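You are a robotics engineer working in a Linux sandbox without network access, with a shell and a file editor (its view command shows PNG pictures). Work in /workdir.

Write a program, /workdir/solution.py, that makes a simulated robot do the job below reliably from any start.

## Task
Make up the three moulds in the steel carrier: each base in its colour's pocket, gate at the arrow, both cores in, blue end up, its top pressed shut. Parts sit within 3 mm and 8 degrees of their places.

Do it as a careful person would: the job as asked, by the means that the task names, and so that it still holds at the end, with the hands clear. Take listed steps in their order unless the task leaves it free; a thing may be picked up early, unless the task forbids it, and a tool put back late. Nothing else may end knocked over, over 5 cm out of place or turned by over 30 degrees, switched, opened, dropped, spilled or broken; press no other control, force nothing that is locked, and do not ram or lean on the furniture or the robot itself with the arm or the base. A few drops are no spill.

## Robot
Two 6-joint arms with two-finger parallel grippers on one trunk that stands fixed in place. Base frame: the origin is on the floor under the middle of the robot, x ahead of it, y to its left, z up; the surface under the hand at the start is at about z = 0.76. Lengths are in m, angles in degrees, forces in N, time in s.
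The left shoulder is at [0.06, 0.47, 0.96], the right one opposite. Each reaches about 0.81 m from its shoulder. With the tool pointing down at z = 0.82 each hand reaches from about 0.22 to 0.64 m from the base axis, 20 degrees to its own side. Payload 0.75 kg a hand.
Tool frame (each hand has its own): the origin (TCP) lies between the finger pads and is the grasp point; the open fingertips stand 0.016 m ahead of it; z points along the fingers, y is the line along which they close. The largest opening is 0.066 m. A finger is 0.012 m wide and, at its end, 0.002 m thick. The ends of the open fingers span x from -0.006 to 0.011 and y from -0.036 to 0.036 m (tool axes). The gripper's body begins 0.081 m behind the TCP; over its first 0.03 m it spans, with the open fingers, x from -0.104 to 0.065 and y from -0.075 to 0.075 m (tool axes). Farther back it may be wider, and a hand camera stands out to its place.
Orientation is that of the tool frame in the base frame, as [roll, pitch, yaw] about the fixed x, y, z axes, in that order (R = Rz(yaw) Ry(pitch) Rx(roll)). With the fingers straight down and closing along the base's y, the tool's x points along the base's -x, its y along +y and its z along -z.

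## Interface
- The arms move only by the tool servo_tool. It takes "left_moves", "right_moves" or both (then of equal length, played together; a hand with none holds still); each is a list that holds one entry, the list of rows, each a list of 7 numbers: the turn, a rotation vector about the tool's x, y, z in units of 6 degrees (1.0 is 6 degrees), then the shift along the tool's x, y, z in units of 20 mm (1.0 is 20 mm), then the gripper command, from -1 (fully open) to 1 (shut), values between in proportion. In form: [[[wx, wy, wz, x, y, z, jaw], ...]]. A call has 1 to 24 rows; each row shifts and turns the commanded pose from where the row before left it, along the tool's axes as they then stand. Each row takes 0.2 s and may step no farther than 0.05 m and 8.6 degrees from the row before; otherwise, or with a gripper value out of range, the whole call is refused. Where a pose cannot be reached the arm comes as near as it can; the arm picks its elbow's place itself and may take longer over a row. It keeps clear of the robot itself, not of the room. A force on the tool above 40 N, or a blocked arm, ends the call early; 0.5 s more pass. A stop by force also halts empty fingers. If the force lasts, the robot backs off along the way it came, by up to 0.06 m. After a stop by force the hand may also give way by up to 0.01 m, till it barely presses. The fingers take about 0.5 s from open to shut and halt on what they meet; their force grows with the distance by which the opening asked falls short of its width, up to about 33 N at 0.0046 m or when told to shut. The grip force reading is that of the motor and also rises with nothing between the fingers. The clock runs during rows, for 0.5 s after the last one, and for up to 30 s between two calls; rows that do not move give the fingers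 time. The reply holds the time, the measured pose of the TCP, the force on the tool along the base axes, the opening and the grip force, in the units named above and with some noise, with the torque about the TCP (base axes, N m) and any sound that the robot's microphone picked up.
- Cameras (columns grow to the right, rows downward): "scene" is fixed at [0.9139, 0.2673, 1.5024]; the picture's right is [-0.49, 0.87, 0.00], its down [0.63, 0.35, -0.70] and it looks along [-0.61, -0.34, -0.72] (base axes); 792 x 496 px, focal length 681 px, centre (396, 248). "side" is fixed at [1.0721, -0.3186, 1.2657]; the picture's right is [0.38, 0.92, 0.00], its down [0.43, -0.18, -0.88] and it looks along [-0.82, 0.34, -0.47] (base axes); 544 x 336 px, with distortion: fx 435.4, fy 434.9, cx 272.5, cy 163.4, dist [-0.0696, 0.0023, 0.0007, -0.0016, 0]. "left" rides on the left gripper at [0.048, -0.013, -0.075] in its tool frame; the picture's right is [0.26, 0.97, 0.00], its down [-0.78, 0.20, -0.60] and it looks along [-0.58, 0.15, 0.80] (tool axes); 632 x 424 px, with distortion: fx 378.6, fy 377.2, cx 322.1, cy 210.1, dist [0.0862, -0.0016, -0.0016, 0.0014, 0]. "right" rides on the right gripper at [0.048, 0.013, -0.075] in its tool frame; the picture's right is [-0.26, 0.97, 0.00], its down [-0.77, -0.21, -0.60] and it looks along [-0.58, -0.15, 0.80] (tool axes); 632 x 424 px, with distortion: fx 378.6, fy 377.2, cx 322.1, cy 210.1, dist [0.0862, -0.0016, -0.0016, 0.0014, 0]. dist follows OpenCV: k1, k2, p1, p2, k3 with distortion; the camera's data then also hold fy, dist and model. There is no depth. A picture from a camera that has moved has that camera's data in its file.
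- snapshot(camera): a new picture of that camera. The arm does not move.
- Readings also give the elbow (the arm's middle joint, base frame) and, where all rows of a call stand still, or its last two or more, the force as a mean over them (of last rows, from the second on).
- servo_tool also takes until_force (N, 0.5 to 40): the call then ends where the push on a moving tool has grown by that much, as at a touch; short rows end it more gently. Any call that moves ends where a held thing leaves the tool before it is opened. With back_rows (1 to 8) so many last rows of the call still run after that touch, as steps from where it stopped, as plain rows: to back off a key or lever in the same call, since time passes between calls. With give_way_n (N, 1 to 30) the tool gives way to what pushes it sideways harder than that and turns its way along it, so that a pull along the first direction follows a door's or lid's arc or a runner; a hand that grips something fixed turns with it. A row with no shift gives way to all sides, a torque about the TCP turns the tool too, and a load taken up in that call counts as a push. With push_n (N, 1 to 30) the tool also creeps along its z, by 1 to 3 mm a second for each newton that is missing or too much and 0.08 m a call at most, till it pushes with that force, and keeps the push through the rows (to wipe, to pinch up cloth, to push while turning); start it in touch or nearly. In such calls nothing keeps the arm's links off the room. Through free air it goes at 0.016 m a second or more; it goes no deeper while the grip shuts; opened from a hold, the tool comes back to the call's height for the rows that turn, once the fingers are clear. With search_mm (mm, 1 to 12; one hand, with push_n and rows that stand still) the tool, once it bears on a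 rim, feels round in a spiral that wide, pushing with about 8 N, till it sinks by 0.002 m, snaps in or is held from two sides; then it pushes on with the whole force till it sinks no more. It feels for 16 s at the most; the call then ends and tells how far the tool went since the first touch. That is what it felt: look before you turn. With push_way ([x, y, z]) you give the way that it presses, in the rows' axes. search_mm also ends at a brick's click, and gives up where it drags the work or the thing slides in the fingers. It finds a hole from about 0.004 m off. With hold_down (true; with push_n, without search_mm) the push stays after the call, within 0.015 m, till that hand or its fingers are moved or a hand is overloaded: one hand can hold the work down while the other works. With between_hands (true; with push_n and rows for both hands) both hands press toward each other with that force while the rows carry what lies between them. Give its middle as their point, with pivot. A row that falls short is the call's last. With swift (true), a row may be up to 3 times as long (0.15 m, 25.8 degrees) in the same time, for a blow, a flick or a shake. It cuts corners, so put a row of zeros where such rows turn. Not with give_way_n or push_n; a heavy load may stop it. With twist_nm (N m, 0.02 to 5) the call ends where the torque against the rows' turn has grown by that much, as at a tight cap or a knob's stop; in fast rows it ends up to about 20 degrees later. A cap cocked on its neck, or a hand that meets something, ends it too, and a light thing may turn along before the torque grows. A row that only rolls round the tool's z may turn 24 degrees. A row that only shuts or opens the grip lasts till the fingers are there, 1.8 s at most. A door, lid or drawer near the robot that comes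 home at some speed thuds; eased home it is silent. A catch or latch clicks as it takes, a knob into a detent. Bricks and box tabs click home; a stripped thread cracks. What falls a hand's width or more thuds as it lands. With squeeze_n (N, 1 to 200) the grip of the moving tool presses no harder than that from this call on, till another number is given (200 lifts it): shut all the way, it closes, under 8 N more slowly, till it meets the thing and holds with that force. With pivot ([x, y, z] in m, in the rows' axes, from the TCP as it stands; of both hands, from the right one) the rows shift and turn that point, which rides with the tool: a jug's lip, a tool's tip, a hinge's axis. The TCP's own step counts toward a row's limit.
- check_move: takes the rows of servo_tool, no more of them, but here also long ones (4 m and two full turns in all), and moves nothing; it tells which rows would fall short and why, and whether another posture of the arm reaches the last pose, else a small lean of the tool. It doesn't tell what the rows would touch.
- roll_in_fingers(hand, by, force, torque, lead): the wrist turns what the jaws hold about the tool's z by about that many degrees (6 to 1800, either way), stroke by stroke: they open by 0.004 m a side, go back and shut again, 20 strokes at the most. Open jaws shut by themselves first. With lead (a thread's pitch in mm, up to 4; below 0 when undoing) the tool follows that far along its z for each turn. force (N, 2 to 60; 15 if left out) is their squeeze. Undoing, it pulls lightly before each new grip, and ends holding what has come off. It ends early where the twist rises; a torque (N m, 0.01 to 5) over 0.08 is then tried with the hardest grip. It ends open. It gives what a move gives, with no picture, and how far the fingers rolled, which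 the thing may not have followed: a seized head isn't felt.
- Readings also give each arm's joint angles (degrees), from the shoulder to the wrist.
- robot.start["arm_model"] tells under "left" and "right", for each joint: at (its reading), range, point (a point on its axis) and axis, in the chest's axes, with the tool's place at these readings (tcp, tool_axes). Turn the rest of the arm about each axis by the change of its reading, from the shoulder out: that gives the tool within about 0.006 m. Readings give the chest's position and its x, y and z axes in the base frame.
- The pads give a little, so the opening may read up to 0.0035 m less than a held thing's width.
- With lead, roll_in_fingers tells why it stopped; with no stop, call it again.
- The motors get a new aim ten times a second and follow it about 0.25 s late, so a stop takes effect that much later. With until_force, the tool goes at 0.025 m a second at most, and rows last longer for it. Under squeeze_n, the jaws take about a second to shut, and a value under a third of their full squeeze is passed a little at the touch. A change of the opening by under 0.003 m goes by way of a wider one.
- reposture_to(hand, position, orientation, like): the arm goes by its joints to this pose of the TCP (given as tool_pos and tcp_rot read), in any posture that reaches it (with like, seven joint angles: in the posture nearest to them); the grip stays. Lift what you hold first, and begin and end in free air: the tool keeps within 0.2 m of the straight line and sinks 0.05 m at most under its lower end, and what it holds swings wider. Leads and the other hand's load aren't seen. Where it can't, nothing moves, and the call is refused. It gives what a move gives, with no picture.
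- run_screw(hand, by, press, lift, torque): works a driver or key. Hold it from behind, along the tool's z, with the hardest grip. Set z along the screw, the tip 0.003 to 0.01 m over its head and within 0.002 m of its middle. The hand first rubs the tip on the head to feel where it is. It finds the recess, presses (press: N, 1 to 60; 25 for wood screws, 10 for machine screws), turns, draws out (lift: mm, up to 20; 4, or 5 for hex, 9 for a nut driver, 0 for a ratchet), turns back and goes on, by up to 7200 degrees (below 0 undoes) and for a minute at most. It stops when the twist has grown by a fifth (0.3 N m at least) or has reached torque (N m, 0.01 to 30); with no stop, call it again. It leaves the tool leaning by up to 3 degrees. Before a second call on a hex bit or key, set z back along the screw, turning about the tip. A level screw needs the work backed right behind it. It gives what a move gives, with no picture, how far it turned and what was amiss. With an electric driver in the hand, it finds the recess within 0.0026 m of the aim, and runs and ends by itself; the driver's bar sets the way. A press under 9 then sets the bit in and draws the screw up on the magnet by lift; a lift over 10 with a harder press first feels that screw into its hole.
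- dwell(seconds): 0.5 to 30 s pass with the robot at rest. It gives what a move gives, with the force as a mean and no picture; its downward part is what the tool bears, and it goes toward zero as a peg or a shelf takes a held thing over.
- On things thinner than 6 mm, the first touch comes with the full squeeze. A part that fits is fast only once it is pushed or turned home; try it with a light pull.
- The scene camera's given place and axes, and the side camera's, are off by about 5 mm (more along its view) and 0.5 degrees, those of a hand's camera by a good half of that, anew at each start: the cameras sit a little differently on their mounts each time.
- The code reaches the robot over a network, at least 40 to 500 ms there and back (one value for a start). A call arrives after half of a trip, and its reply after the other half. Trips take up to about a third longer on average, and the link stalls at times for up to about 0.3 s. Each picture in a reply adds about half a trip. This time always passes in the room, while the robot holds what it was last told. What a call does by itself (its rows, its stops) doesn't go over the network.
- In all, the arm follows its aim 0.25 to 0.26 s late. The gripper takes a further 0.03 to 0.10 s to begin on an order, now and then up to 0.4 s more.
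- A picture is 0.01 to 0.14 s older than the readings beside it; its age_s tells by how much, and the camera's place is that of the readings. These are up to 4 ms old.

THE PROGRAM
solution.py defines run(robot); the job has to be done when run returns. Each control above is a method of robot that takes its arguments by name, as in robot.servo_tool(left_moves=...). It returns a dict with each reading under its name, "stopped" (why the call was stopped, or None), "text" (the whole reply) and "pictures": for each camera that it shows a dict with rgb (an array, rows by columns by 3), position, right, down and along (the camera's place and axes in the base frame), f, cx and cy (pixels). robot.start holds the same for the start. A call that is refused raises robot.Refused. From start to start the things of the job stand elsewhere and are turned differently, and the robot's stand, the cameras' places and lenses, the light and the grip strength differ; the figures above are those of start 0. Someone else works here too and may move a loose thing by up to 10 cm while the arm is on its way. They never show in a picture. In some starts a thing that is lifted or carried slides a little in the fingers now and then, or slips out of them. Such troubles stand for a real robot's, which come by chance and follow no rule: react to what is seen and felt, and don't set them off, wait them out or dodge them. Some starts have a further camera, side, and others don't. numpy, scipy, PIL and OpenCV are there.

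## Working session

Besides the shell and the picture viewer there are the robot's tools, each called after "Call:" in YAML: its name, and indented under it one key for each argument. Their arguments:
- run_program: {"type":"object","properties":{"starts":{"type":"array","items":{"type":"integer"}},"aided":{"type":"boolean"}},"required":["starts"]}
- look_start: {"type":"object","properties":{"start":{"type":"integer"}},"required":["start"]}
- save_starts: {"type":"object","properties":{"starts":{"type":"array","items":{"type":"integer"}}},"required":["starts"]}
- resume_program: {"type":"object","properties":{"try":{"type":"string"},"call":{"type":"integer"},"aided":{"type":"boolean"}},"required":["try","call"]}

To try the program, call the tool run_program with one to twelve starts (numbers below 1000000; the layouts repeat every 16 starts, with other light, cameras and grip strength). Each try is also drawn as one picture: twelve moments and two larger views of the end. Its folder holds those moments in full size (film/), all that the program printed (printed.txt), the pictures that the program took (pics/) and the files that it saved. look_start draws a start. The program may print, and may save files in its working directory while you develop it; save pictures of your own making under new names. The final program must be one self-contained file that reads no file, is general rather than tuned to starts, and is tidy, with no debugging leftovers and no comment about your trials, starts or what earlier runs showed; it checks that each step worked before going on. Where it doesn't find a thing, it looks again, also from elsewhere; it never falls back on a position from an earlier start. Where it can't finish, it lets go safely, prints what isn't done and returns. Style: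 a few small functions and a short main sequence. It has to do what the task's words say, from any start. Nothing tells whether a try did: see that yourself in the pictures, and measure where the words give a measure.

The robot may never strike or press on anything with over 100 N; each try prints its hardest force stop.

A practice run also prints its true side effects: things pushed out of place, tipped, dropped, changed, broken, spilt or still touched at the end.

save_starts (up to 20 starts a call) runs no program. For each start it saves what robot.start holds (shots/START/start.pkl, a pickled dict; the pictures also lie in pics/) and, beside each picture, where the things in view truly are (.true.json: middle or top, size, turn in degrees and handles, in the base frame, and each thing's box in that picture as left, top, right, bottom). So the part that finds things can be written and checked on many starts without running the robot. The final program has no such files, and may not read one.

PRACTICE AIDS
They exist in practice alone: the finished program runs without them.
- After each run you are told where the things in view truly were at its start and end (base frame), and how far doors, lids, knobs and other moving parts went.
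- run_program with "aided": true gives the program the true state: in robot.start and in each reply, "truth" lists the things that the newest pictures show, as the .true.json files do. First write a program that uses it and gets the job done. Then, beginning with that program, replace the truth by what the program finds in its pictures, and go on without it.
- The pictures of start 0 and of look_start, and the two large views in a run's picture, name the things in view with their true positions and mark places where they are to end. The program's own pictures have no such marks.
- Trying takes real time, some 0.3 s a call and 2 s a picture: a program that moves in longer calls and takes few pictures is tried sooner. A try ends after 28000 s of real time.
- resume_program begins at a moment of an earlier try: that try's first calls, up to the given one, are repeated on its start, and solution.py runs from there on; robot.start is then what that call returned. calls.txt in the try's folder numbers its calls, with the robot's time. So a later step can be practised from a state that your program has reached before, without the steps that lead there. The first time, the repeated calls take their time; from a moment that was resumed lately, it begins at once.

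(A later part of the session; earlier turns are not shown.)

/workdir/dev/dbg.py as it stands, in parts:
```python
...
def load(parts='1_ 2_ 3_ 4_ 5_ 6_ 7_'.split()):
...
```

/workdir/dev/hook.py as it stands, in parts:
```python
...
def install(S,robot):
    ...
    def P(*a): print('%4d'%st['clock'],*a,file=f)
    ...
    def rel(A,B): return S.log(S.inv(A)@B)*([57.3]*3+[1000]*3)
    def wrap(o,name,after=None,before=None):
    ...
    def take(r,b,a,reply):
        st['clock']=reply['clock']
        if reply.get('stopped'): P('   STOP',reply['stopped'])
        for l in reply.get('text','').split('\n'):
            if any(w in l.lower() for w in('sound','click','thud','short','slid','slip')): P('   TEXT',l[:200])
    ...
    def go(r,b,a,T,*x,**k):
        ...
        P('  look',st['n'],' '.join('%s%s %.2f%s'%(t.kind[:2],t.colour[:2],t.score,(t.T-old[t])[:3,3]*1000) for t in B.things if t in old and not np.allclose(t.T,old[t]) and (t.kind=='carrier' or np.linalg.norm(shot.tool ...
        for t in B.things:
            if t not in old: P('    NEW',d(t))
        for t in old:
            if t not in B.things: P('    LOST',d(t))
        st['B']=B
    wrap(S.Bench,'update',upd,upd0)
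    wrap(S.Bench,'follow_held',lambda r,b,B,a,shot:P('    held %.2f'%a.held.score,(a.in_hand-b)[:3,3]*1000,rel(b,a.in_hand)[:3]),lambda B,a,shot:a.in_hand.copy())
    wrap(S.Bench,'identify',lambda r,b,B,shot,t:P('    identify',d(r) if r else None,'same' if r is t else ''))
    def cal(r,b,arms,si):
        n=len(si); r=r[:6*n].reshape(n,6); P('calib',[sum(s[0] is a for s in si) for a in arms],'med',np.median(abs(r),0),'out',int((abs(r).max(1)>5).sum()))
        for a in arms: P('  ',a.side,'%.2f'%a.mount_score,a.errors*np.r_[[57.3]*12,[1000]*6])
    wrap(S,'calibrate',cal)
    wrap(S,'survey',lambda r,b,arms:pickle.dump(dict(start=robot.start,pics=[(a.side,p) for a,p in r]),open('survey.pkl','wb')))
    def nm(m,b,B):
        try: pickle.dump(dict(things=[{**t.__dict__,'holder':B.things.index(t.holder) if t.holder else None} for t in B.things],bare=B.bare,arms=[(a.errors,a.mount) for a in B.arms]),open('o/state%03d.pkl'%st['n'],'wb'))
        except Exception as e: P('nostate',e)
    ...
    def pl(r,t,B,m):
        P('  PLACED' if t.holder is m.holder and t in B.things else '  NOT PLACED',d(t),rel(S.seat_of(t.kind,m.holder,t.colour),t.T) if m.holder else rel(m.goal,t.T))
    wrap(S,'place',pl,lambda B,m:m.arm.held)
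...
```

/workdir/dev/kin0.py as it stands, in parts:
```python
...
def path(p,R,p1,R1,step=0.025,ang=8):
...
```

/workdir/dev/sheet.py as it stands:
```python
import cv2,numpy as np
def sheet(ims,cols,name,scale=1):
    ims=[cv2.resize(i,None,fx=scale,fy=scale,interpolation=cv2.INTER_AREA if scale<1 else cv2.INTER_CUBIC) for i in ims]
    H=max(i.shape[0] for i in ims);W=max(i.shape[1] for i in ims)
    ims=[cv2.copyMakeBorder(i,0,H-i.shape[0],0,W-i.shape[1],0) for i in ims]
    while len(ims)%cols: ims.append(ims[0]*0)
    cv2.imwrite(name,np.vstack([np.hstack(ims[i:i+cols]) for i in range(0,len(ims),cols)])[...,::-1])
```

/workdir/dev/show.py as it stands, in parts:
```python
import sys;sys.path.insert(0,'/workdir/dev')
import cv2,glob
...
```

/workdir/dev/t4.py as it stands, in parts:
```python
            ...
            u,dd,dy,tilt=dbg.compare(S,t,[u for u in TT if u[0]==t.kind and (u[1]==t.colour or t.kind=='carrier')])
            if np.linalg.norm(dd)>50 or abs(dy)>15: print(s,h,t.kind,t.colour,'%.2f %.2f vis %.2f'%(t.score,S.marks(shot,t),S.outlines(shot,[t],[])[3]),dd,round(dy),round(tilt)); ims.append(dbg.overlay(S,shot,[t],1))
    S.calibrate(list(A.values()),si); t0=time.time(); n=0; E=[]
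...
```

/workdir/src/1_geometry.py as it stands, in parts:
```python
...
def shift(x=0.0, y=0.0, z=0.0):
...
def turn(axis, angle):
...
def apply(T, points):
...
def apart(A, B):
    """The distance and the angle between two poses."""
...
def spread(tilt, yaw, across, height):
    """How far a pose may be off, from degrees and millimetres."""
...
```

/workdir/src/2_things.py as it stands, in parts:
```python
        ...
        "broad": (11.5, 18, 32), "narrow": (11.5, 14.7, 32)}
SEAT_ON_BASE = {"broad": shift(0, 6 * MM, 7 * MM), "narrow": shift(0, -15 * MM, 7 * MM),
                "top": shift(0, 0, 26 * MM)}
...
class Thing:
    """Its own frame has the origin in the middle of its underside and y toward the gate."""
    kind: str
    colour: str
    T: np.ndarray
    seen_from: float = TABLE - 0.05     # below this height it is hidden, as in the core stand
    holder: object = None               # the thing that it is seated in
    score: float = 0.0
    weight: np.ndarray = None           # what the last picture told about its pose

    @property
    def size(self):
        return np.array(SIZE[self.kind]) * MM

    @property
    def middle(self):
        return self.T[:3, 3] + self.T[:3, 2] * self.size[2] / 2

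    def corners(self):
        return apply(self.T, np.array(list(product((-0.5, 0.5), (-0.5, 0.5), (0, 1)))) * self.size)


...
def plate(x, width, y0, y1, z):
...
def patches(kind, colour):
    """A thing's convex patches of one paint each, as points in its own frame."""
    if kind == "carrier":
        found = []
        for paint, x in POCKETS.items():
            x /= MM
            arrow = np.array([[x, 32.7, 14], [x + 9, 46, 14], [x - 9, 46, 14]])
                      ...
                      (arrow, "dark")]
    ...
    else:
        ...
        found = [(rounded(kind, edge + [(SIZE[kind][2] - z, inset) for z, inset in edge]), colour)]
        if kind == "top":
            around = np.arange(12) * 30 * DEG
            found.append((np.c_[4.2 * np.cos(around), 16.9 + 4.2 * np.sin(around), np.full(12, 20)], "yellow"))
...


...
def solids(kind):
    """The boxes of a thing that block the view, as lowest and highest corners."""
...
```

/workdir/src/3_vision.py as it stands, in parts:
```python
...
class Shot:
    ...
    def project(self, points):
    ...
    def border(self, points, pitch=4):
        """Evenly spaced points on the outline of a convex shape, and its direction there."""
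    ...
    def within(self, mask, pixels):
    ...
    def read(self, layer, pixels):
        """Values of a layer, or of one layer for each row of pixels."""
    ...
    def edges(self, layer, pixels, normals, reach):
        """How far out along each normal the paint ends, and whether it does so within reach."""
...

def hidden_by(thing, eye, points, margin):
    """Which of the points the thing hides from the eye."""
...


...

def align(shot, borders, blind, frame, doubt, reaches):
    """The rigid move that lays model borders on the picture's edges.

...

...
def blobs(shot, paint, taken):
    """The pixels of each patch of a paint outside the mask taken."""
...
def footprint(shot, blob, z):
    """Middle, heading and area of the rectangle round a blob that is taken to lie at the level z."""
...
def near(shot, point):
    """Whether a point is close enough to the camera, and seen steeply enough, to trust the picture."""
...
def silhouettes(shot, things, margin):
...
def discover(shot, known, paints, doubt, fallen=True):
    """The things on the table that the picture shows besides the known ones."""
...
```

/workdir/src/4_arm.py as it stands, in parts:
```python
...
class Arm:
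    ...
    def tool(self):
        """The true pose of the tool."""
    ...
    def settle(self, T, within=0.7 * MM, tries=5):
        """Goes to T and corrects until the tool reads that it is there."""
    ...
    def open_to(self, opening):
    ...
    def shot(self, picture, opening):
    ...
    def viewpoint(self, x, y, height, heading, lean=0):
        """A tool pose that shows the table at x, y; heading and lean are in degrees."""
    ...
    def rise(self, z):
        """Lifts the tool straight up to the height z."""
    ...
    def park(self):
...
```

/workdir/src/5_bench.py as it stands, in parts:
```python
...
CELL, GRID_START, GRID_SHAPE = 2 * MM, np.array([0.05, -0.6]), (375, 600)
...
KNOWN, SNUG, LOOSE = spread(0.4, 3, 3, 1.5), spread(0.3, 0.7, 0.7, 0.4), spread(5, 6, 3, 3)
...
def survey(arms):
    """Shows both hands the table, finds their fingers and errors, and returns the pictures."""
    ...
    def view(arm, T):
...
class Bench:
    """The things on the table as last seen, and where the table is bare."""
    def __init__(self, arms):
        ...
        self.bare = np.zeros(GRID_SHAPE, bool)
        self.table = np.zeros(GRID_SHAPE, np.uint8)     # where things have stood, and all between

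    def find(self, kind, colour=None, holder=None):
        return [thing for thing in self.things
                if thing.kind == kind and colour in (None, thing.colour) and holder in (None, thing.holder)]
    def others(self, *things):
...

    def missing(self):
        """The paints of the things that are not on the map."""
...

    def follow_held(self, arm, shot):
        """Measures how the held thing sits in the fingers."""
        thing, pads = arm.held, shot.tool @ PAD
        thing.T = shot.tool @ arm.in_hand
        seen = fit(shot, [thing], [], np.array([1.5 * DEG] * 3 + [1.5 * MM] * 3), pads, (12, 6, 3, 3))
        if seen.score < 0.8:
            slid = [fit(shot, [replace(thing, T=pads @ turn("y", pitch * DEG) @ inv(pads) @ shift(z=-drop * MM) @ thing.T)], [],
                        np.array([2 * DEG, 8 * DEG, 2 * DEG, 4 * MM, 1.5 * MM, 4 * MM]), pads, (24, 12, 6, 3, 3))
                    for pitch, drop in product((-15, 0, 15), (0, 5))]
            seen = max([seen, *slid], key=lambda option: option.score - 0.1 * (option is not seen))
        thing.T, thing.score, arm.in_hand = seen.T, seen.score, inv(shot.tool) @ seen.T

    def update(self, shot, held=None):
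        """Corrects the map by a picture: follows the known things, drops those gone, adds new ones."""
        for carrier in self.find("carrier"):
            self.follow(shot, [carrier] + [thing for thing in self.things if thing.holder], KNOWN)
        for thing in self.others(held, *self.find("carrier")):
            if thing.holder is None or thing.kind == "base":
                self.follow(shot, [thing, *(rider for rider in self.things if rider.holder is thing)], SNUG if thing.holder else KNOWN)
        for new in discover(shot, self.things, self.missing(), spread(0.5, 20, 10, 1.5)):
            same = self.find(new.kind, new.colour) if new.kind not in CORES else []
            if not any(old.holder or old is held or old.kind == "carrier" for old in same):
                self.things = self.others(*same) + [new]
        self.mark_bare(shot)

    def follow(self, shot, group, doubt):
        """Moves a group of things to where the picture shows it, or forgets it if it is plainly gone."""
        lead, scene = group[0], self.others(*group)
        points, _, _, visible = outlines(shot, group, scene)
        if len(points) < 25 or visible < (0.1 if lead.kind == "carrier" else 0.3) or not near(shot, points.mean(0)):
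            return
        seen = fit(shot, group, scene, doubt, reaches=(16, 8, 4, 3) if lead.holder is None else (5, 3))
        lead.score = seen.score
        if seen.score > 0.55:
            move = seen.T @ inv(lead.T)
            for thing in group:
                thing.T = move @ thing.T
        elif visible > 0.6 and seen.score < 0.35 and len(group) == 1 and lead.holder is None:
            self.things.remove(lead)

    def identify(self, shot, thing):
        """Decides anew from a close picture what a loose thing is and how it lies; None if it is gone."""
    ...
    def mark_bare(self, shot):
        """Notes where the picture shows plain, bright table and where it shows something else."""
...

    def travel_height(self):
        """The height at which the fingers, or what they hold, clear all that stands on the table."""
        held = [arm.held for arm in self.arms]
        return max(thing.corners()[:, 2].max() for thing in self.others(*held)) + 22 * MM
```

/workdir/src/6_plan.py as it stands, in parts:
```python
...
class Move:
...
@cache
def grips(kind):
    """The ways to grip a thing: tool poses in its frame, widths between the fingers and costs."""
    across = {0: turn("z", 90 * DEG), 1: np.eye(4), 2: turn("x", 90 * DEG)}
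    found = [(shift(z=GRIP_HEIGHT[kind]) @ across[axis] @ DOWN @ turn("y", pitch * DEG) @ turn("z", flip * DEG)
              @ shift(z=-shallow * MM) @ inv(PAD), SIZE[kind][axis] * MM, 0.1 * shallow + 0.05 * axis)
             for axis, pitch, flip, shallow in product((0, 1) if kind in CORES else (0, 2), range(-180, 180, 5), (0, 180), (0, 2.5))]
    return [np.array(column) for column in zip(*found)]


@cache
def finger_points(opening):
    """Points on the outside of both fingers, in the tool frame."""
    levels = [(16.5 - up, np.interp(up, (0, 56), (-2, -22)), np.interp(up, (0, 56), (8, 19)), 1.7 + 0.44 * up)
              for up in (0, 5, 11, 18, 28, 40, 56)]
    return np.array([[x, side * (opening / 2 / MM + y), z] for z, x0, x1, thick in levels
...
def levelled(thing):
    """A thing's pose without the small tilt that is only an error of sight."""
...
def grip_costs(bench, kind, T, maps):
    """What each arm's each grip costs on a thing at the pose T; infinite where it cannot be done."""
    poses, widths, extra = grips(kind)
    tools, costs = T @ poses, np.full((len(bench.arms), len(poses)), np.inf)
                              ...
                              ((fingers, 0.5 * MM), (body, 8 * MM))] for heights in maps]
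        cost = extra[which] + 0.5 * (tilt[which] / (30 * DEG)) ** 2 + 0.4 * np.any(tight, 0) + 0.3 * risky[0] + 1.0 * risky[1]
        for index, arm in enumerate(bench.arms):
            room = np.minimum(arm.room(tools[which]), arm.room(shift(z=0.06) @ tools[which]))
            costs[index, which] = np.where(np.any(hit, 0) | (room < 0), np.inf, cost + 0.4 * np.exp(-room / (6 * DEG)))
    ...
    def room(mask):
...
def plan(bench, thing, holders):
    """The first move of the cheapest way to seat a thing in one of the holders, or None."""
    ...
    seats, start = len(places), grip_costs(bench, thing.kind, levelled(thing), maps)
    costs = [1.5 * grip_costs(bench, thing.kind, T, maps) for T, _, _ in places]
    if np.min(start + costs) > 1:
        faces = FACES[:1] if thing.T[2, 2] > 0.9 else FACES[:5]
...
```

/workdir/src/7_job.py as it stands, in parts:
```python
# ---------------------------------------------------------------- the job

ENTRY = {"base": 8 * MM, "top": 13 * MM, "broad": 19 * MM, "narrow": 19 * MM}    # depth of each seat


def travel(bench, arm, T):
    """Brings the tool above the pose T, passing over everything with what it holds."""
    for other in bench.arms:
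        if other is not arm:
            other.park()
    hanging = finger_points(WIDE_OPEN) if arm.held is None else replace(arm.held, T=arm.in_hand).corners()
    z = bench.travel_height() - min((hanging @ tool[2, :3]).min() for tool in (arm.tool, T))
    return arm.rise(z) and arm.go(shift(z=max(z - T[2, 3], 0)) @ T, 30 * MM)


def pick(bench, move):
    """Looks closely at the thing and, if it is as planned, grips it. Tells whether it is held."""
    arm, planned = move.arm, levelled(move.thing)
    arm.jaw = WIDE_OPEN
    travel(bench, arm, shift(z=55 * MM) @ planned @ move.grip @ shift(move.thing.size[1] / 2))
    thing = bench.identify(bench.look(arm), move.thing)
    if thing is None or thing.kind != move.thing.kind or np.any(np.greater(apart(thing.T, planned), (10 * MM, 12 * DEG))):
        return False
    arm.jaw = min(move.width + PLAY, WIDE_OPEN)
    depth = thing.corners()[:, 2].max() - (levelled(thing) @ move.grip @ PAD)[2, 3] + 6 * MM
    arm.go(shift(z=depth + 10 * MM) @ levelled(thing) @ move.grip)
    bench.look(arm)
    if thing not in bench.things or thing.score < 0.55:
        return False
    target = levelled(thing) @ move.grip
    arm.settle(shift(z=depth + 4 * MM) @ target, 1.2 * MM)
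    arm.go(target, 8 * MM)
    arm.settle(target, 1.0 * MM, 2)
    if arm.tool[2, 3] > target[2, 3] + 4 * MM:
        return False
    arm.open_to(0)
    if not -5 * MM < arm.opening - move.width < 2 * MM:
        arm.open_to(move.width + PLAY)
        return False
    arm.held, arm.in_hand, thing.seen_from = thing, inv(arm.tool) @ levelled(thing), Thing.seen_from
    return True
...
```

View /workdir/v/z.png

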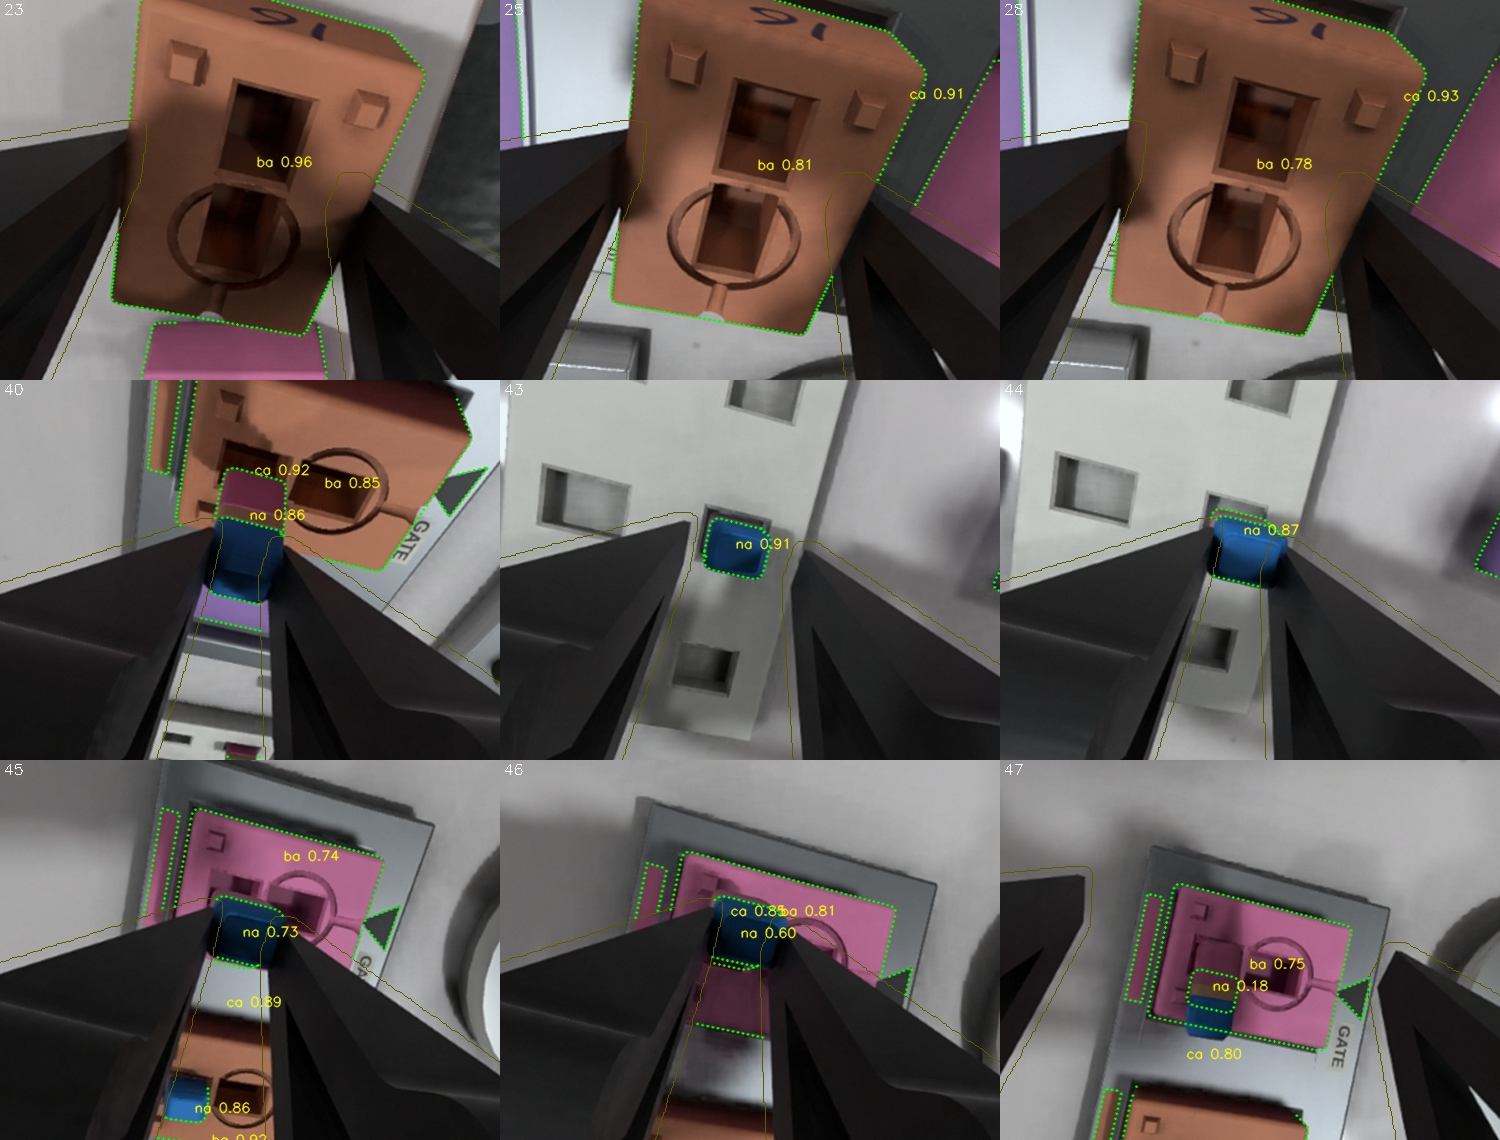

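```bash
cd /workdir; grep -n "NEW\|LOST" runs/008_start4/log.txt | cut -c1-100 | head -20; python3 dev/show.py 008_start4 1 2 4 7 c=2 k=.7
```

```text
27: 100     NEW carrier/st [ 459.5  183.6    6.8] y-91 t0 s0.95
28: 100     NEW base/pi [ 317.3  223.2   13.1] y-86 t0 s1.00
30: 100     NEW base/br [ 322.6  116.5   12.8] y-9 t0 s1.00
31: 100     NEW top/br [ 334.8   20.9    7.9] y-94 t1 s0.98
36: 100     NEW top/pu [323.3 -82.7  10.8] y-95 t0 s1.00
38: 100     NEW narrow/bl [381.7 -68.3  15.2] y110 t0 s0.91
43: 100     NEW broad/bl [ 451.5 -172.5   15.8] y46 t0 s0.89
45: 100     NEW top/pi [ 361.5 -173.     9.2] y43 t0 s1.00
46: 100     NEW broad/bl [483.5 -19.7  20.2] y92 t0 s0.85 sunk
48: 100     NEW broad/bl [526.8 -55.2  15.5] y169 t0 s0.89
49: 100     NEW narrow/bl [443.7 -60.4  19.8] y91 t0 s0.91 sunk
176: 265     NEW narrow/bl [ 495.8   37.6   15.3] y85 t0 s0.88
```

View /workdir/v/z.png

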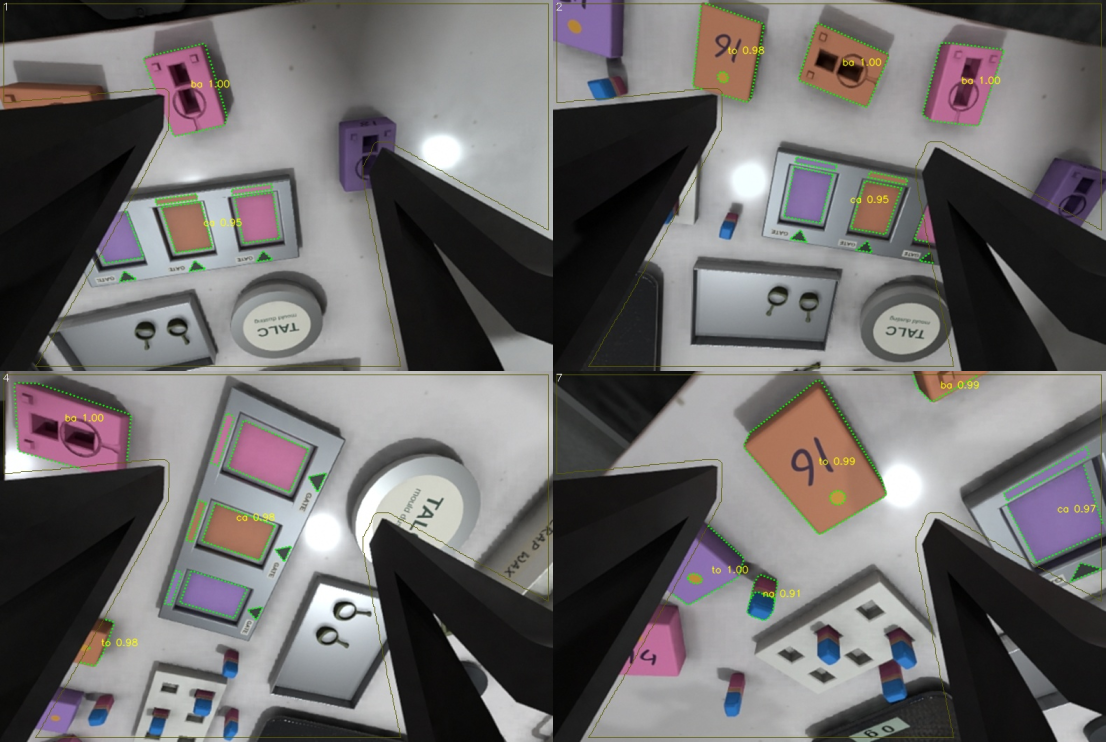

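```bash
cd /workdir; python3 - <<'E'
def sub(p,*pairs):
    s=open(p).read()
    for a,b in pairs:
        assert s.count(a)==1,(p,a,s.count(a)); s=s.replace(a,b)
    open(p,'w').write(s)
open('dev/ed.py','w').write('''def sub(p,*pairs):
    import glob
    p=glob.glob('/workdir/src/%s*'%p)[0] if len(p)==1 else p
    s=open(p).read()
    for a,b in pairs:
        assert s.count(a)==1,(p,a,s.count(a)); s=s.replace(a,b)
    open(p,'w').write(s)
def swap(p,first,nxt,new):
    """replace from the line starting with first up to the one starting with nxt"""
    import glob
    p=glob.glob('/workdir/src/%s*'%p)[0] if len(p)==1 else p
    s=open(p).read(); i=s.index(first); j=s.index(nxt,i+1) if nxt else len(s)
    open(p,'w').write(s[:i]+new+s[j:])
''')
import sys;sys.path.insert(0,'dev')
from ed import *
sub('2',("7 * MM), \"narrow\": shift(0, -15 * MM, 7 * MM)","8 * MM), \"narrow\": shift(0, -15 * MM, 8 * MM)"),
("""        if kind == "top":
            around""","""        if kind == "base":
            found += [(plate(0, 13.2, -3.7, 15.7, 25.6), "dark"), (plate(0, 13.2, -23.2, -6.8, 25.6), "dark")]
        else:
            around"""),
("""    score: float = 0.0
""","""    shut: bool = False                  # whether a top has been pressed home
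    score: float = 0.0
"""))
swap('3','def hidden_by','def align','''def in_line(thing, eye, points, margin):
    """Which of the points the thing hides from the eye, and which are seen against it."""
    local = apply(inv(thing.T), np.r_[[eye], points])
    rays = local[0] - local[1:] + 1e-12
    crossings = ((solids(thing.kind) + [[-margin], [margin]])[:, :, None] - local[1:]) / rays
    enter, leave = crossings.min(1).max(2), crossings.max(1).min(2)
    return ((leave > np.maximum(enter, 0)) & (enter < 1)).any(0), (leave > enter).any(0)


def outlines(shot, group, scene):
    """Visible points on the paint borders of a group of things, and the share that is visible."""
    parts = []
    for index, thing in enumerate(group):
        for points, paint in patches(thing.kind, thing.colour):
            points, along = shot.border(apply(thing.T, points))
            parts.append(np.c_[points, along, np.tile([LAYERS.index(paint), index, thing.seen_from], (len(points), 1))])
    parts = np.concatenate(parts)
    total = len(parts)
    parts = parts[~shot.within(shot.blind, shot.project(parts[:, :3])) & (parts[:, 2] > parts[:, 8])]
    for index, thing in enumerate([*group, *scene]):
        if len(parts) and norm(parts[:, :3] - thing.middle, axis=1).min() < norm(thing.size) / 2 + 0.07:
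            own = parts[:, 7] == index
            hidden, against = in_line(thing, shot.eye, parts[:, :3], 0.7 * MM)
            if thing.colour in POCKETS:
                hidden |= against & (parts[:, 6] == LAYERS.index(thing.colour))
            if own.any():
                hidden[own] = in_line(thing, shot.eye, parts[own, :3], -1.2 * MM)[0]
            parts = parts[~hidden]
    return parts[:, :3], parts[:, 3:6], parts[:, 6].astype(int), len(parts) / max(total, 1)


''')
E
cat > dev/t6.py <<'E'
import sys;sys.path.insert(0,'/workdir/dev')
import dbg,pickle,numpy as np,time,glob,json,cv2
from sheet import sheet
S=dbg.load(); np.set_printoptions(precision=2,suppress=True,linewidth=200)
# hole edge offsets against the silhouette fit
full=S.patches.__wrapped__
rows=[];ims=[]
for f in sorted(glob.glob('runs/00[68]*/survey.pkl')):
    d=pickle.load(open(f,'rb'))
    class R: start=d['start']
    A={h:S.Arm(R,h) for h in('left','right')}
    for h,p in d['pics']:
        a=A[h]; shot=a.shot(p,0.066)
        S.patches=lambda k,c:full(k,c)[:1] if k=='base' else full(k,c)
        for t in S.discover(shot,[],S.POCKETS,S.spread(4,20,20,20),False):
            if t.kind!='base' or np.linalg.norm(t.middle-shot.eye)>0.24 or S.outlines(shot,[t],[])[3]<.9: continue
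            S.patches=full
            X,al,lay,_=S.outlines(shot,[t],[]); X,al,lay=X[lay==S.DARK],al[lay==S.DARK],lay[lay==S.DARK]
            px=shot.project(X); n=(shot.project(X+al/1000)-px)[:,::-1]*[1,-1]; n/=np.linalg.norm(n,axis=1,keepdims=True)
            off,found=shot.edges(lay,px,n,4); L=S.apply(S.inv(t.T),X)*1000; eye=S.apply(S.inv(t.T),[shot.eye])[0]
            mm=off*np.linalg.norm(t.middle-shot.eye)/shot.focal[0]*1000
            sides=[abs(L[:,0]-6.6)<.01,abs(L[:,0]+6.6)<.01]+[abs(L[:,1]-y)<.01 for y in(-23.2,-6.8,-3.7,15.7)]
            rows.append([np.median(mm[s&found]) if (s&found).sum()>1 else np.nan for s in sides]+[found.mean(),np.mean(found/(1+(off/1.2)**4))])
            t2=S.fit(shot,[t],[],S.spread(4,20,20,20),reaches=(4,3,3))
            print(t.colour,np.array(rows[-1]),(eye[:2]/eye[2]),'%.2f %.2f'%(t.score,t2.score),(t2.middle-t.middle)*1000)
            S.patches=lambda k,c:full(k,c)[:1] if k=='base' else full(k,c)
print(np.nanmedian(rows,0),np.nanstd(rows,0))
E
python3 dev/t6.py
```

```text
pink [-0.87  0.63  0.03 -0.5   0.24 -0.35  0.93  0.54] [-0.52 -0.14] 1.00 0.96 [ 0.01  0.03 -0.39]
brown [-0.72  0.19 -0.74 -0.35 -0.22 -0.19  0.97  0.69] [-0.4  -0.03] 0.99 0.94 [ 0.01  0.04 -0.14]
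brown [ 0.15 -0.46 -0.19 -0.28  0.63 -0.18  1.    0.84] [ 0.04 -0.8 ] 0.97 0.94 [ 0.13 -0.01 -0.25]
brown [-0.23 -0.06 -0.24 -0.41  0.08 -0.22  0.99  0.93] [-0.14 -0.12] 0.99 0.97 [ 0.03  0.07 -0.34]
brown [ 0.25 -0.43  0.14 -0.7   0.69 -0.42  1.    0.79] [ 0.17 -0.87] 0.98 0.95 [ 0.    0.24 -0.49]
[-0.23 -0.06 -0.19 -0.41  0.24 -0.22  0.99  0.79] [0.45 0.41 0.3  0.14 0.34 0.1  0.02 0.13]
```

```bash
cd /workdir; python3 - <<'E'
import sys;sys.path.insert(0,'dev')
from ed import *
sub('2',("(plate(0, 13.2, -3.7, 15.7, 25.6), \"dark\"), (plate(0, 13.2, -23.2, -6.8, 25.6), \"dark\")","(plate(0, 12.8, -3.7, 15.5, 25.6), \"dark\"), (plate(0, 12.8, -23, -7.1, 25.6), \"dark\")"))
sub('5',("""        self.table = np.zeros(GRID_SHAPE, np.uint8)     # where things have stood, and all between
""","""        self.table = np.zeros(GRID_SHAPE, np.uint8)     # where things have stood, and all between
        self.hints = []                                 # paint and place of what may be a lost thing
        self.visited, self.failed = [], []              # places searched, tool poses that did not work
"""),
("""    def missing(self):""","""    def group(self, thing):
        \"\"\"A thing with all that is seated in it.\"\"\"
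        return [thing] + [part for rider in self.things if rider.holder is thing for part in self.group(rider)]

    def put(self, thing, T):
        move = T @ inv(thing.T)
        for part in self.group(thing):
            part.T = move @ part.T

    def forget(self, thing):
        self.things = self.others(*self.group(thing))
        self.hints.append((thing.colour, *thing.middle[:2]))

    def missing(self):"""))
swap('5','    def follow_held','    def identify','''    def follow_held(self, arm, shot):
        """Measures how the held thing sits in the fingers."""
        thing, pads, scene = arm.held, shot.tool @ PAD, self.others(*self.group(arm.held))
        self.put(thing, shot.tool @ arm.in_hand)
        seen = fit(shot, [thing], scene, np.array([1.5 * DEG] * 3 + [1.5 * MM] * 3), pads, (12, 6, 3, 3))
        if seen.score < 0.7:
            slid = [fit(shot, [replace(thing, T=pads @ turn("y", pitch * DEG) @ inv(pads) @ shift(z=-drop * MM) @ thing.T)], scene,
                        np.array([2 * DEG, 8 * DEG, 2 * DEG, 4 * MM, 1.5 * MM, 4 * MM]), pads, (24, 12, 6, 3, 3))
                    for pitch, drop in product((-15, 0, 15), (0, 5))]
            seen = max([seen, *slid], key=lambda option: option.score - 0.15 * (option is not seen))
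        self.put(thing, seen.T)
        thing.score, arm.in_hand = seen.score, inv(shot.tool) @ seen.T

    def update(self, shot, held=None):
        """Corrects the map by a picture: follows the known things, drops those gone, adds new ones."""
        for thing in sorted(self.others(held), key=lambda thing: thing.kind != "carrier"):
            if thing.holder is None or thing.kind == "base":
                self.follow(shot, thing, SNUG if thing.holder else KNOWN)
        for new in discover(shot, self.things, self.missing(), spread(0.5, 20, 10, 1.5)):
            same = self.find(new.kind, new.colour) if new.kind not in CORES else []
            if not any(old.holder or old is held or old.kind == "carrier" for old in same):
                self.things = self.others(*same) + [new]
        self.note_hints(shot)
        self.mark_bare(shot)

    def follow(self, shot, thing, doubt):
        """Moves a thing to where the picture shows it, or forgets it if it is plainly gone."""
        group = self.group(thing)
        scene = self.others(*group)
        points, _, _, visible = outlines(shot, group, scene)
        if len(points) < 25 or visible < (0.1 if len(group) > 1 or thing.kind == "carrier" else 0.3) or not near(shot, points.mean(0)):
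            return
        seen = fit(shot, group, scene, doubt, reaches=(16, 8, 4, 3) if thing.holder is None else (5, 3))
        thing.score = seen.score
        if seen.score > 0.55:
            self.put(thing, seen.T)
        elif visible > 0.6 and seen.score < 0.35 and len(group) == 1 and thing.holder is None:
            self.forget(thing)

    def note_hints(self, shot):
        """Notes the patches of paint that no known thing explains."""
        taken = silhouettes(shot, self.things, 6) | shot.blind
        for paint in *POCKETS, "blue":
            for blob in blobs(shot, paint, taken):
                x, y, _, area = footprint(shot, blob, TABLE + 20 * MM)
                if (60 < area < 1200 if paint == "blue" else 600 < area < 8000) and norm(shot.eye - [x, y, TABLE]) < 0.5:
                    self.hints.append((paint, x, y))

''')
s=open('src/5_bench.py').read()
s=s[:s.index("    def travel_height")]+'''    def travel_height(self):
        """The height at which the fingers, or what they hold, clear all that stands on the table."""
        held = [arm.held for arm in self.arms]
        return max([TABLE + 32 * MM] + [thing.corners()[:, 2].max() for thing in self.others(*held)]) + 22 * MM
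'''
open('src/5_bench.py','w').write(s)

swap('6','@cache\ndef grips','@cache\ndef finger_points','''@cache
def grips(kind):
    """The ways to grip a thing: tool poses in its frame, widths between the fingers and costs.

    The last column tells where the camera looks along a core, and so cannot see how it leans.
    """
    across = {0: turn("z", 90 * DEG), 1: np.eye(4), 2: turn("x", 90 * DEG)}
    found = [(shift(z=GRIP_HEIGHT[kind]) @ across[axis] @ DOWN @ turn("z", flip * DEG) @ turn("y", pitch * DEG)
              @ shift(z=-shallow * MM) @ inv(PAD), SIZE[kind][axis] * MM, 0.1 * shallow + 0.05 * axis, kind in CORES and pitch > 5)
             for axis, pitch, flip, shallow in product((0, 1) if kind in CORES else (0, 2), range(-180, 180, 5), (0, 180), (0, 2.5))]
    return [np.array(column) for column in zip(*found)]


''')
sub('6',("poses, widths, extra = grips(kind)","poses, widths, extra, blind = grips(kind)"),
("cost = extra[which] + 0.5","cost = extra[which] + 0.2 * blind[which] + 0.5"),
("""        for index, arm in enumerate(bench.arms):
            room""","""        for failed in bench.failed:
            cost += 0.6 * ((norm(tools[which, :3, 3] - failed[:3, 3], axis=1) < 15 * MM) & (tools[which, :3, 0] @ failed[:3, 0] > 0.9))
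        for index, arm in enumerate(bench.arms):
            room"""),
("costs = [1.5 * grip_costs(bench, thing.kind, T, maps) for T, _, _ in places]","unseen = np.tile(4.0 * grips(thing.kind)[3], len(bench.arms))\n    costs = [1.5 * grip_costs(bench, thing.kind, T, maps) + unseen for T, _, _ in places]"),
("if np.min(start + costs) > 1:","if np.min(start + costs) > 1.5:"))
open('src/7_job.py','w').write('''# ---------------------------------------------------------------- the job

ENTRY = {"base": 8 * MM, "top": 14 * MM, "broad": 18 * MM, "narrow": 18 * MM}    # depth of each seat
SEARCH_PLACES = [(x, y) for x in (0.3, 0.43, 0.56) for y in np.arange(-0.36, 0.37, 0.12)] + [(0.3, 0.48), (0.3, -0.48)]
CHANCE = np.random.default_rng(0)


def travel(bench, arm, T):
    """Brings the tool above the pose T, passing over everything with what it holds."""
    for other in bench.arms:
        if other is not arm:
            other.park()
    hanging = shift(z=15 * MM) @ PAD if arm.held is None else arm.in_hand
    hanging = apply(hanging, [[0, 0, 0]]) if arm.held is None else replace(arm.held, T=hanging).corners()
    z = bench.travel_height() - min((hanging @ tool[2, :3]).min() for tool in (arm.tool, T))
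    return arm.rise(z) and arm.go(shift(z=max(z - T[2, 3], 0)) @ T, 30 * MM)


def look_at(bench, x, y, height):
    """Shows a place on the table to the hand that reaches it best, each time from another side."""
    views = [(arm, arm.viewpoint(x, y, height, heading, lean), abs(lean) + 20 * CHANCE.random())
             for arm, heading, lean in product(bench.arms, range(-180, 180, 30), range(-30, 31, 15))]
    views = [view for view in views if view[0].room(view[1]) > 0]
    if views:
        arm, T, _ = min(views, key=lambda view: view[2] + 100 * norm(view[1][:3, 3] - view[0].shoulder))
        arm.jaw = WIDE_OPEN
        travel(bench, arm, T)
        return bench.look(arm)


def search(bench, looks):
    """Looks for the things that are not on the map: at each hint of them, and all over the table."""
    def been_there(x, y):
        return sum(np.hypot(x - a, y - b) < 25 * MM for a, b in bench.visited)

    for _ in range(looks):
        paints = bench.missing()
        if not paints:
            return
        places = [(been_there(x, y), x, y, 0.13) for paint, x, y in bench.hints if paint in paints]
        places += [(been_there(x, y) + 1.5, x, y, 0.21) for x, y in SEARCH_PLACES]
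        _, x, y, height = min(places, key=lambda place: place[0] + np.hypot(place[1] - 0.42, place[2]))
        bench.visited.append((x, y))
        look_at(bench, x, y, height)


def pick(bench, move):
    """Looks closely at the thing and, if it is as planned, grips it. Tells whether it is held."""
    arm, planned = move.arm, levelled(move.thing)
    arm.jaw = WIDE_OPEN
    travel(bench, arm, shift(z=55 * MM) @ planned @ move.grip @ shift(move.thing.size[1] / 2))
    thing = bench.identify(bench.look(arm), move.thing)
    if thing is None or thing.kind != move.thing.kind or np.any(np.greater(apart(thing.T, planned), (10 * MM, 12 * DEG))):
        return False
    arm.jaw = min(move.width + PLAY, WIDE_OPEN)
    depth = thing.corners()[:, 2].max() - (levelled(thing) @ move.grip @ PAD)[2, 3] + 6 * MM
    arm.go(shift(z=depth + 6 * MM) @ levelled(thing) @ move.grip)
    bench.look(arm)
    if thing not in bench.things or thing.score < 0.55:
        return False
    target = levelled(thing) @ move.grip
    arm.settle(shift(z=depth + 3 * MM) @ target, 2 * MM)
    arm.go(target, 8 * MM, free=False)
    if arm.tool[2, 3] < target[2, 3] + 4 * MM:
        arm.settle(target, 1.2 * MM, 4)
        arm.open_to(0)
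        if -5 * MM < arm.opening - move.width < 2 * MM:
            arm.held, arm.in_hand, thing.seen_from = thing, inv(arm.tool) @ levelled(thing), Thing.seen_from
            return True
        arm.open_to(move.width + PLAY)
    bench.failed.append(target)
    return False


class Carry:
    """A held thing on its way to its goal, which moves with the holder's place on the map."""

    def __init__(self, bench, move):
        self.bench, self.arm, self.thing = bench, move.arm, move.arm.held
        self.holder, self.width = move.holder, move.width
        self.relative = inv(move.holder.T) @ move.goal if move.holder else move.goal

    @property
    def goal(self):
        return self.holder.T @ self.relative if self.holder else self.relative

    @property
    def miss(self):
        """The turn and shift, in the base's axes, by which the thing is off its goal."""
        now, goal = self.arm.tool @ self.arm.in_hand, self.goal
        return np.r_[log(now @ inv(goal))[:3], (now - goal)[:3, 3]]

    def target(self, above):
        return shift(z=above) @ self.goal @ inv(self.arm.in_hand)

    def look(self):
        """Renews all poses by a picture; tells whether the thing is still held."""
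        held = self.arm.opening > self.width - 6 * MM
        if held:
            self.bench.look(self.arm)
        return held

    def line_up(self, above):
        """Brings the thing over its goal until a picture shows it there."""
        for _ in range(4):
            self.arm.go(self.target(above))
            self.arm.settle(self.target(above), 0.6 * MM, 4)
            if not self.look():
                return False
            if norm(self.miss[3:5]) < 0.8 * MM and norm(self.miss[:3]) < 1.2 * DEG:
                break
        return True

    def sink(self):
        """Lowers the thing in short steps, each a gentle push at most, and returns how high it stays."""
        for _ in range(8):
            before = self.miss[5]
            self.arm.go(self.target(max(before - 6 * MM, -3 * MM)), 5 * MM, free=False)
            if self.miss[5] > before - 1.5 * MM:
                break
        return self.miss[5]

    def insert(self):
        entry = ENTRY[self.thing.kind]
        for _ in range(8):
            if not self.line_up(entry + 3 * MM):
                return
            for _ in range(3):
                height = self.sink()
                if height < 1.5 * MM:
                    return
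                self.look()
                if height > entry - 2 * MM:
                    break

    def release(self):
        arm = self.arm
        self.bench.put(self.thing, arm.tool @ arm.in_hand)
        arm.held = None
        arm.open_to(self.width + PLAY)
        arm.go(shift(z=30 * MM) @ arm.tool, 10 * MM)
        arm.jaw = WIDE_OPEN
        arm.go(shift(z=15 * MM) @ arm.tool @ shift(self.thing.size[1] / 2))


def place(bench, move):
    """Carries the held thing to its goal and lets it go there."""
    carry = Carry(bench, move)
    arm, thing = carry.arm, carry.thing
    arm.go(shift(z=30 * MM) @ arm.tool, 10 * MM)
    if carry.look() and travel(bench, arm, carry.target(30 * MM)) and carry.look():
        if move.holder:
            carry.insert()
        else:
            arm.go(carry.target(4 * MM))
            carry.sink()
    carry.release()
    shot = bench.look(arm)
    if move.holder:
        scene = bench.others(thing)
        seated = fit(shot, [replace(thing, T=carry.goal)], scene, SNUG, reaches=(5, 3, 3))
        loose = fit(shot, [thing], scene, LOOSE)
        thing.T, thing.score, thing.holder = (seated.T, seated.score, move.holder) if seated.score > 0.6 else (loose.T, loose.score, None)
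        bench.things = scene + [thing]


def open_seats(bench):
    """The loose things that are next in turn, each with the holders that it may go in."""
    carrier, bases = bench.find("carrier"), [base for base in bench.find("base") if base.holder]
    stages = [[(base, carrier) for base in bench.find("base")],
              [(core, [base for base in bases if not bench.find(kind, holder=base)]) for kind in CORES for core in bench.find(kind)],
              [(top, [base for base in bases if base.colour == top.colour and all(bench.find(kind, holder=base) for kind in CORES)])
               for top in bench.find("top")]]
    return [[(thing, holders) for thing, holders in stage if holders and thing.holder is None] for stage in stages]


def next_move(bench):
    for stage in open_seats(bench):
        moves = [move for thing, holders in stage if (move := plan(bench, thing, holders))]
        if moves:
            return min(moves, key=lambda move: move.cost)


def run(robot):
    arms = [Arm(robot, "left"), Arm(robot, "right")]
    bench = Bench(arms)
    for arm, picture in survey(arms):
        bench.update(arm.shot(picture, WIDE_OPEN))
    for _ in range(ROUNDS):
        search(bench, 8)
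        move = next_move(bench)
        if move is None:
            break
        if pick(bench, move):
            place(bench, move)
    for arm in arms:
        arm.park()


ROUNDS = 40
''')
sub('dev/hook.py',("""        if reply.get('stopped')""","""        if reply.get('stopped')""") ,
("    wrap(S.Bench,'identify'","""    wrap(S.Carry,'look',lambda r,b,c:P('    miss',c.miss*([57.3]*3+[1000]*3),tr(c.thing,c.holder)))
    wrap(S,'look_at',None,lambda B,x,y,h:P('SEARCH',B.missing(),'%.3f %.3f %.2f'%(x,y,h)))
    def snap(r,b,*a,**k):
        if r.get('truth'): st['truth']=r['truth']
    wrap(robot,'snapshot',snap)
    def tr(t,h):
        T=st['truth']
        if not T: return ''
        T=T['things'] if isinstance(T,dict) else T
        def f(t):
            c=[u for u in T if (t.kind in u['name'].split()) and (t.kind in S.CORES+('carrier',) or t.colour in u['name'])]
            return min(c,key=lambda u:np.linalg.norm(np.array(u['centre'])-t.middle)) if c else None
        a=f(t); b=f(h) if h else None
        if a is None: return ''
        o='TRUE tilt %s yaw %s z %.0f'%(a['tilt'],a['yaw'],(a['centre'][2]-.76)*1000)
        if b: o+=' rel %s est %s z %.1f'%((np.array(a['centre'])-b['centre'])[:2]*1000,(t.middle-h.middle)[:2]*1000,(t.middle[2]-.76)*1000)
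        return o
    wrap(S.Bench,'identify'"""),
("rel(m.goal,t.T))","rel(m.goal,t.T),tr(t,m.holder))"))
E
python3 dev/t5.py 'runs/008*'
python3 - <<'E'
import sys;sys.path.insert(0,'/workdir/dev')
import dbg,numpy as np
S=dbg.load(); P,W,X,Bl=S.grips('broad')
for i in range(len(P)):
    cam=S.apply(P[i],[[.048,0,-.075]])[0]-[0,0,.016]
    if W[i]<.012 and X[i]==0 and abs(P[i][2,2]+1)<.1 and i%4==0: print(round(np.degrees(np.arctan2(np.hypot(*cam[:2]),cam[2]))),Bl[i],end='; ')
E
cat > solution.py <<'E'
import sys;sys.path.insert(0,'/workdir/dev')
import hook
def run(robot): hook.run(robot)
E
```

```text
0 36 13 [] cpu 4.7 plan 0.1 ('base', 'left', np.float64(1.78))
4 34 11 ['purple', 'blue'] cpu 6.5 plan 0.0 ('base', 'left', np.float64(1.76))
48 False; 43 False; 39 False; 34 False; 29 False; 25 False; 20 False; 16 True; 11 True; 6 True; 2 True; 
```

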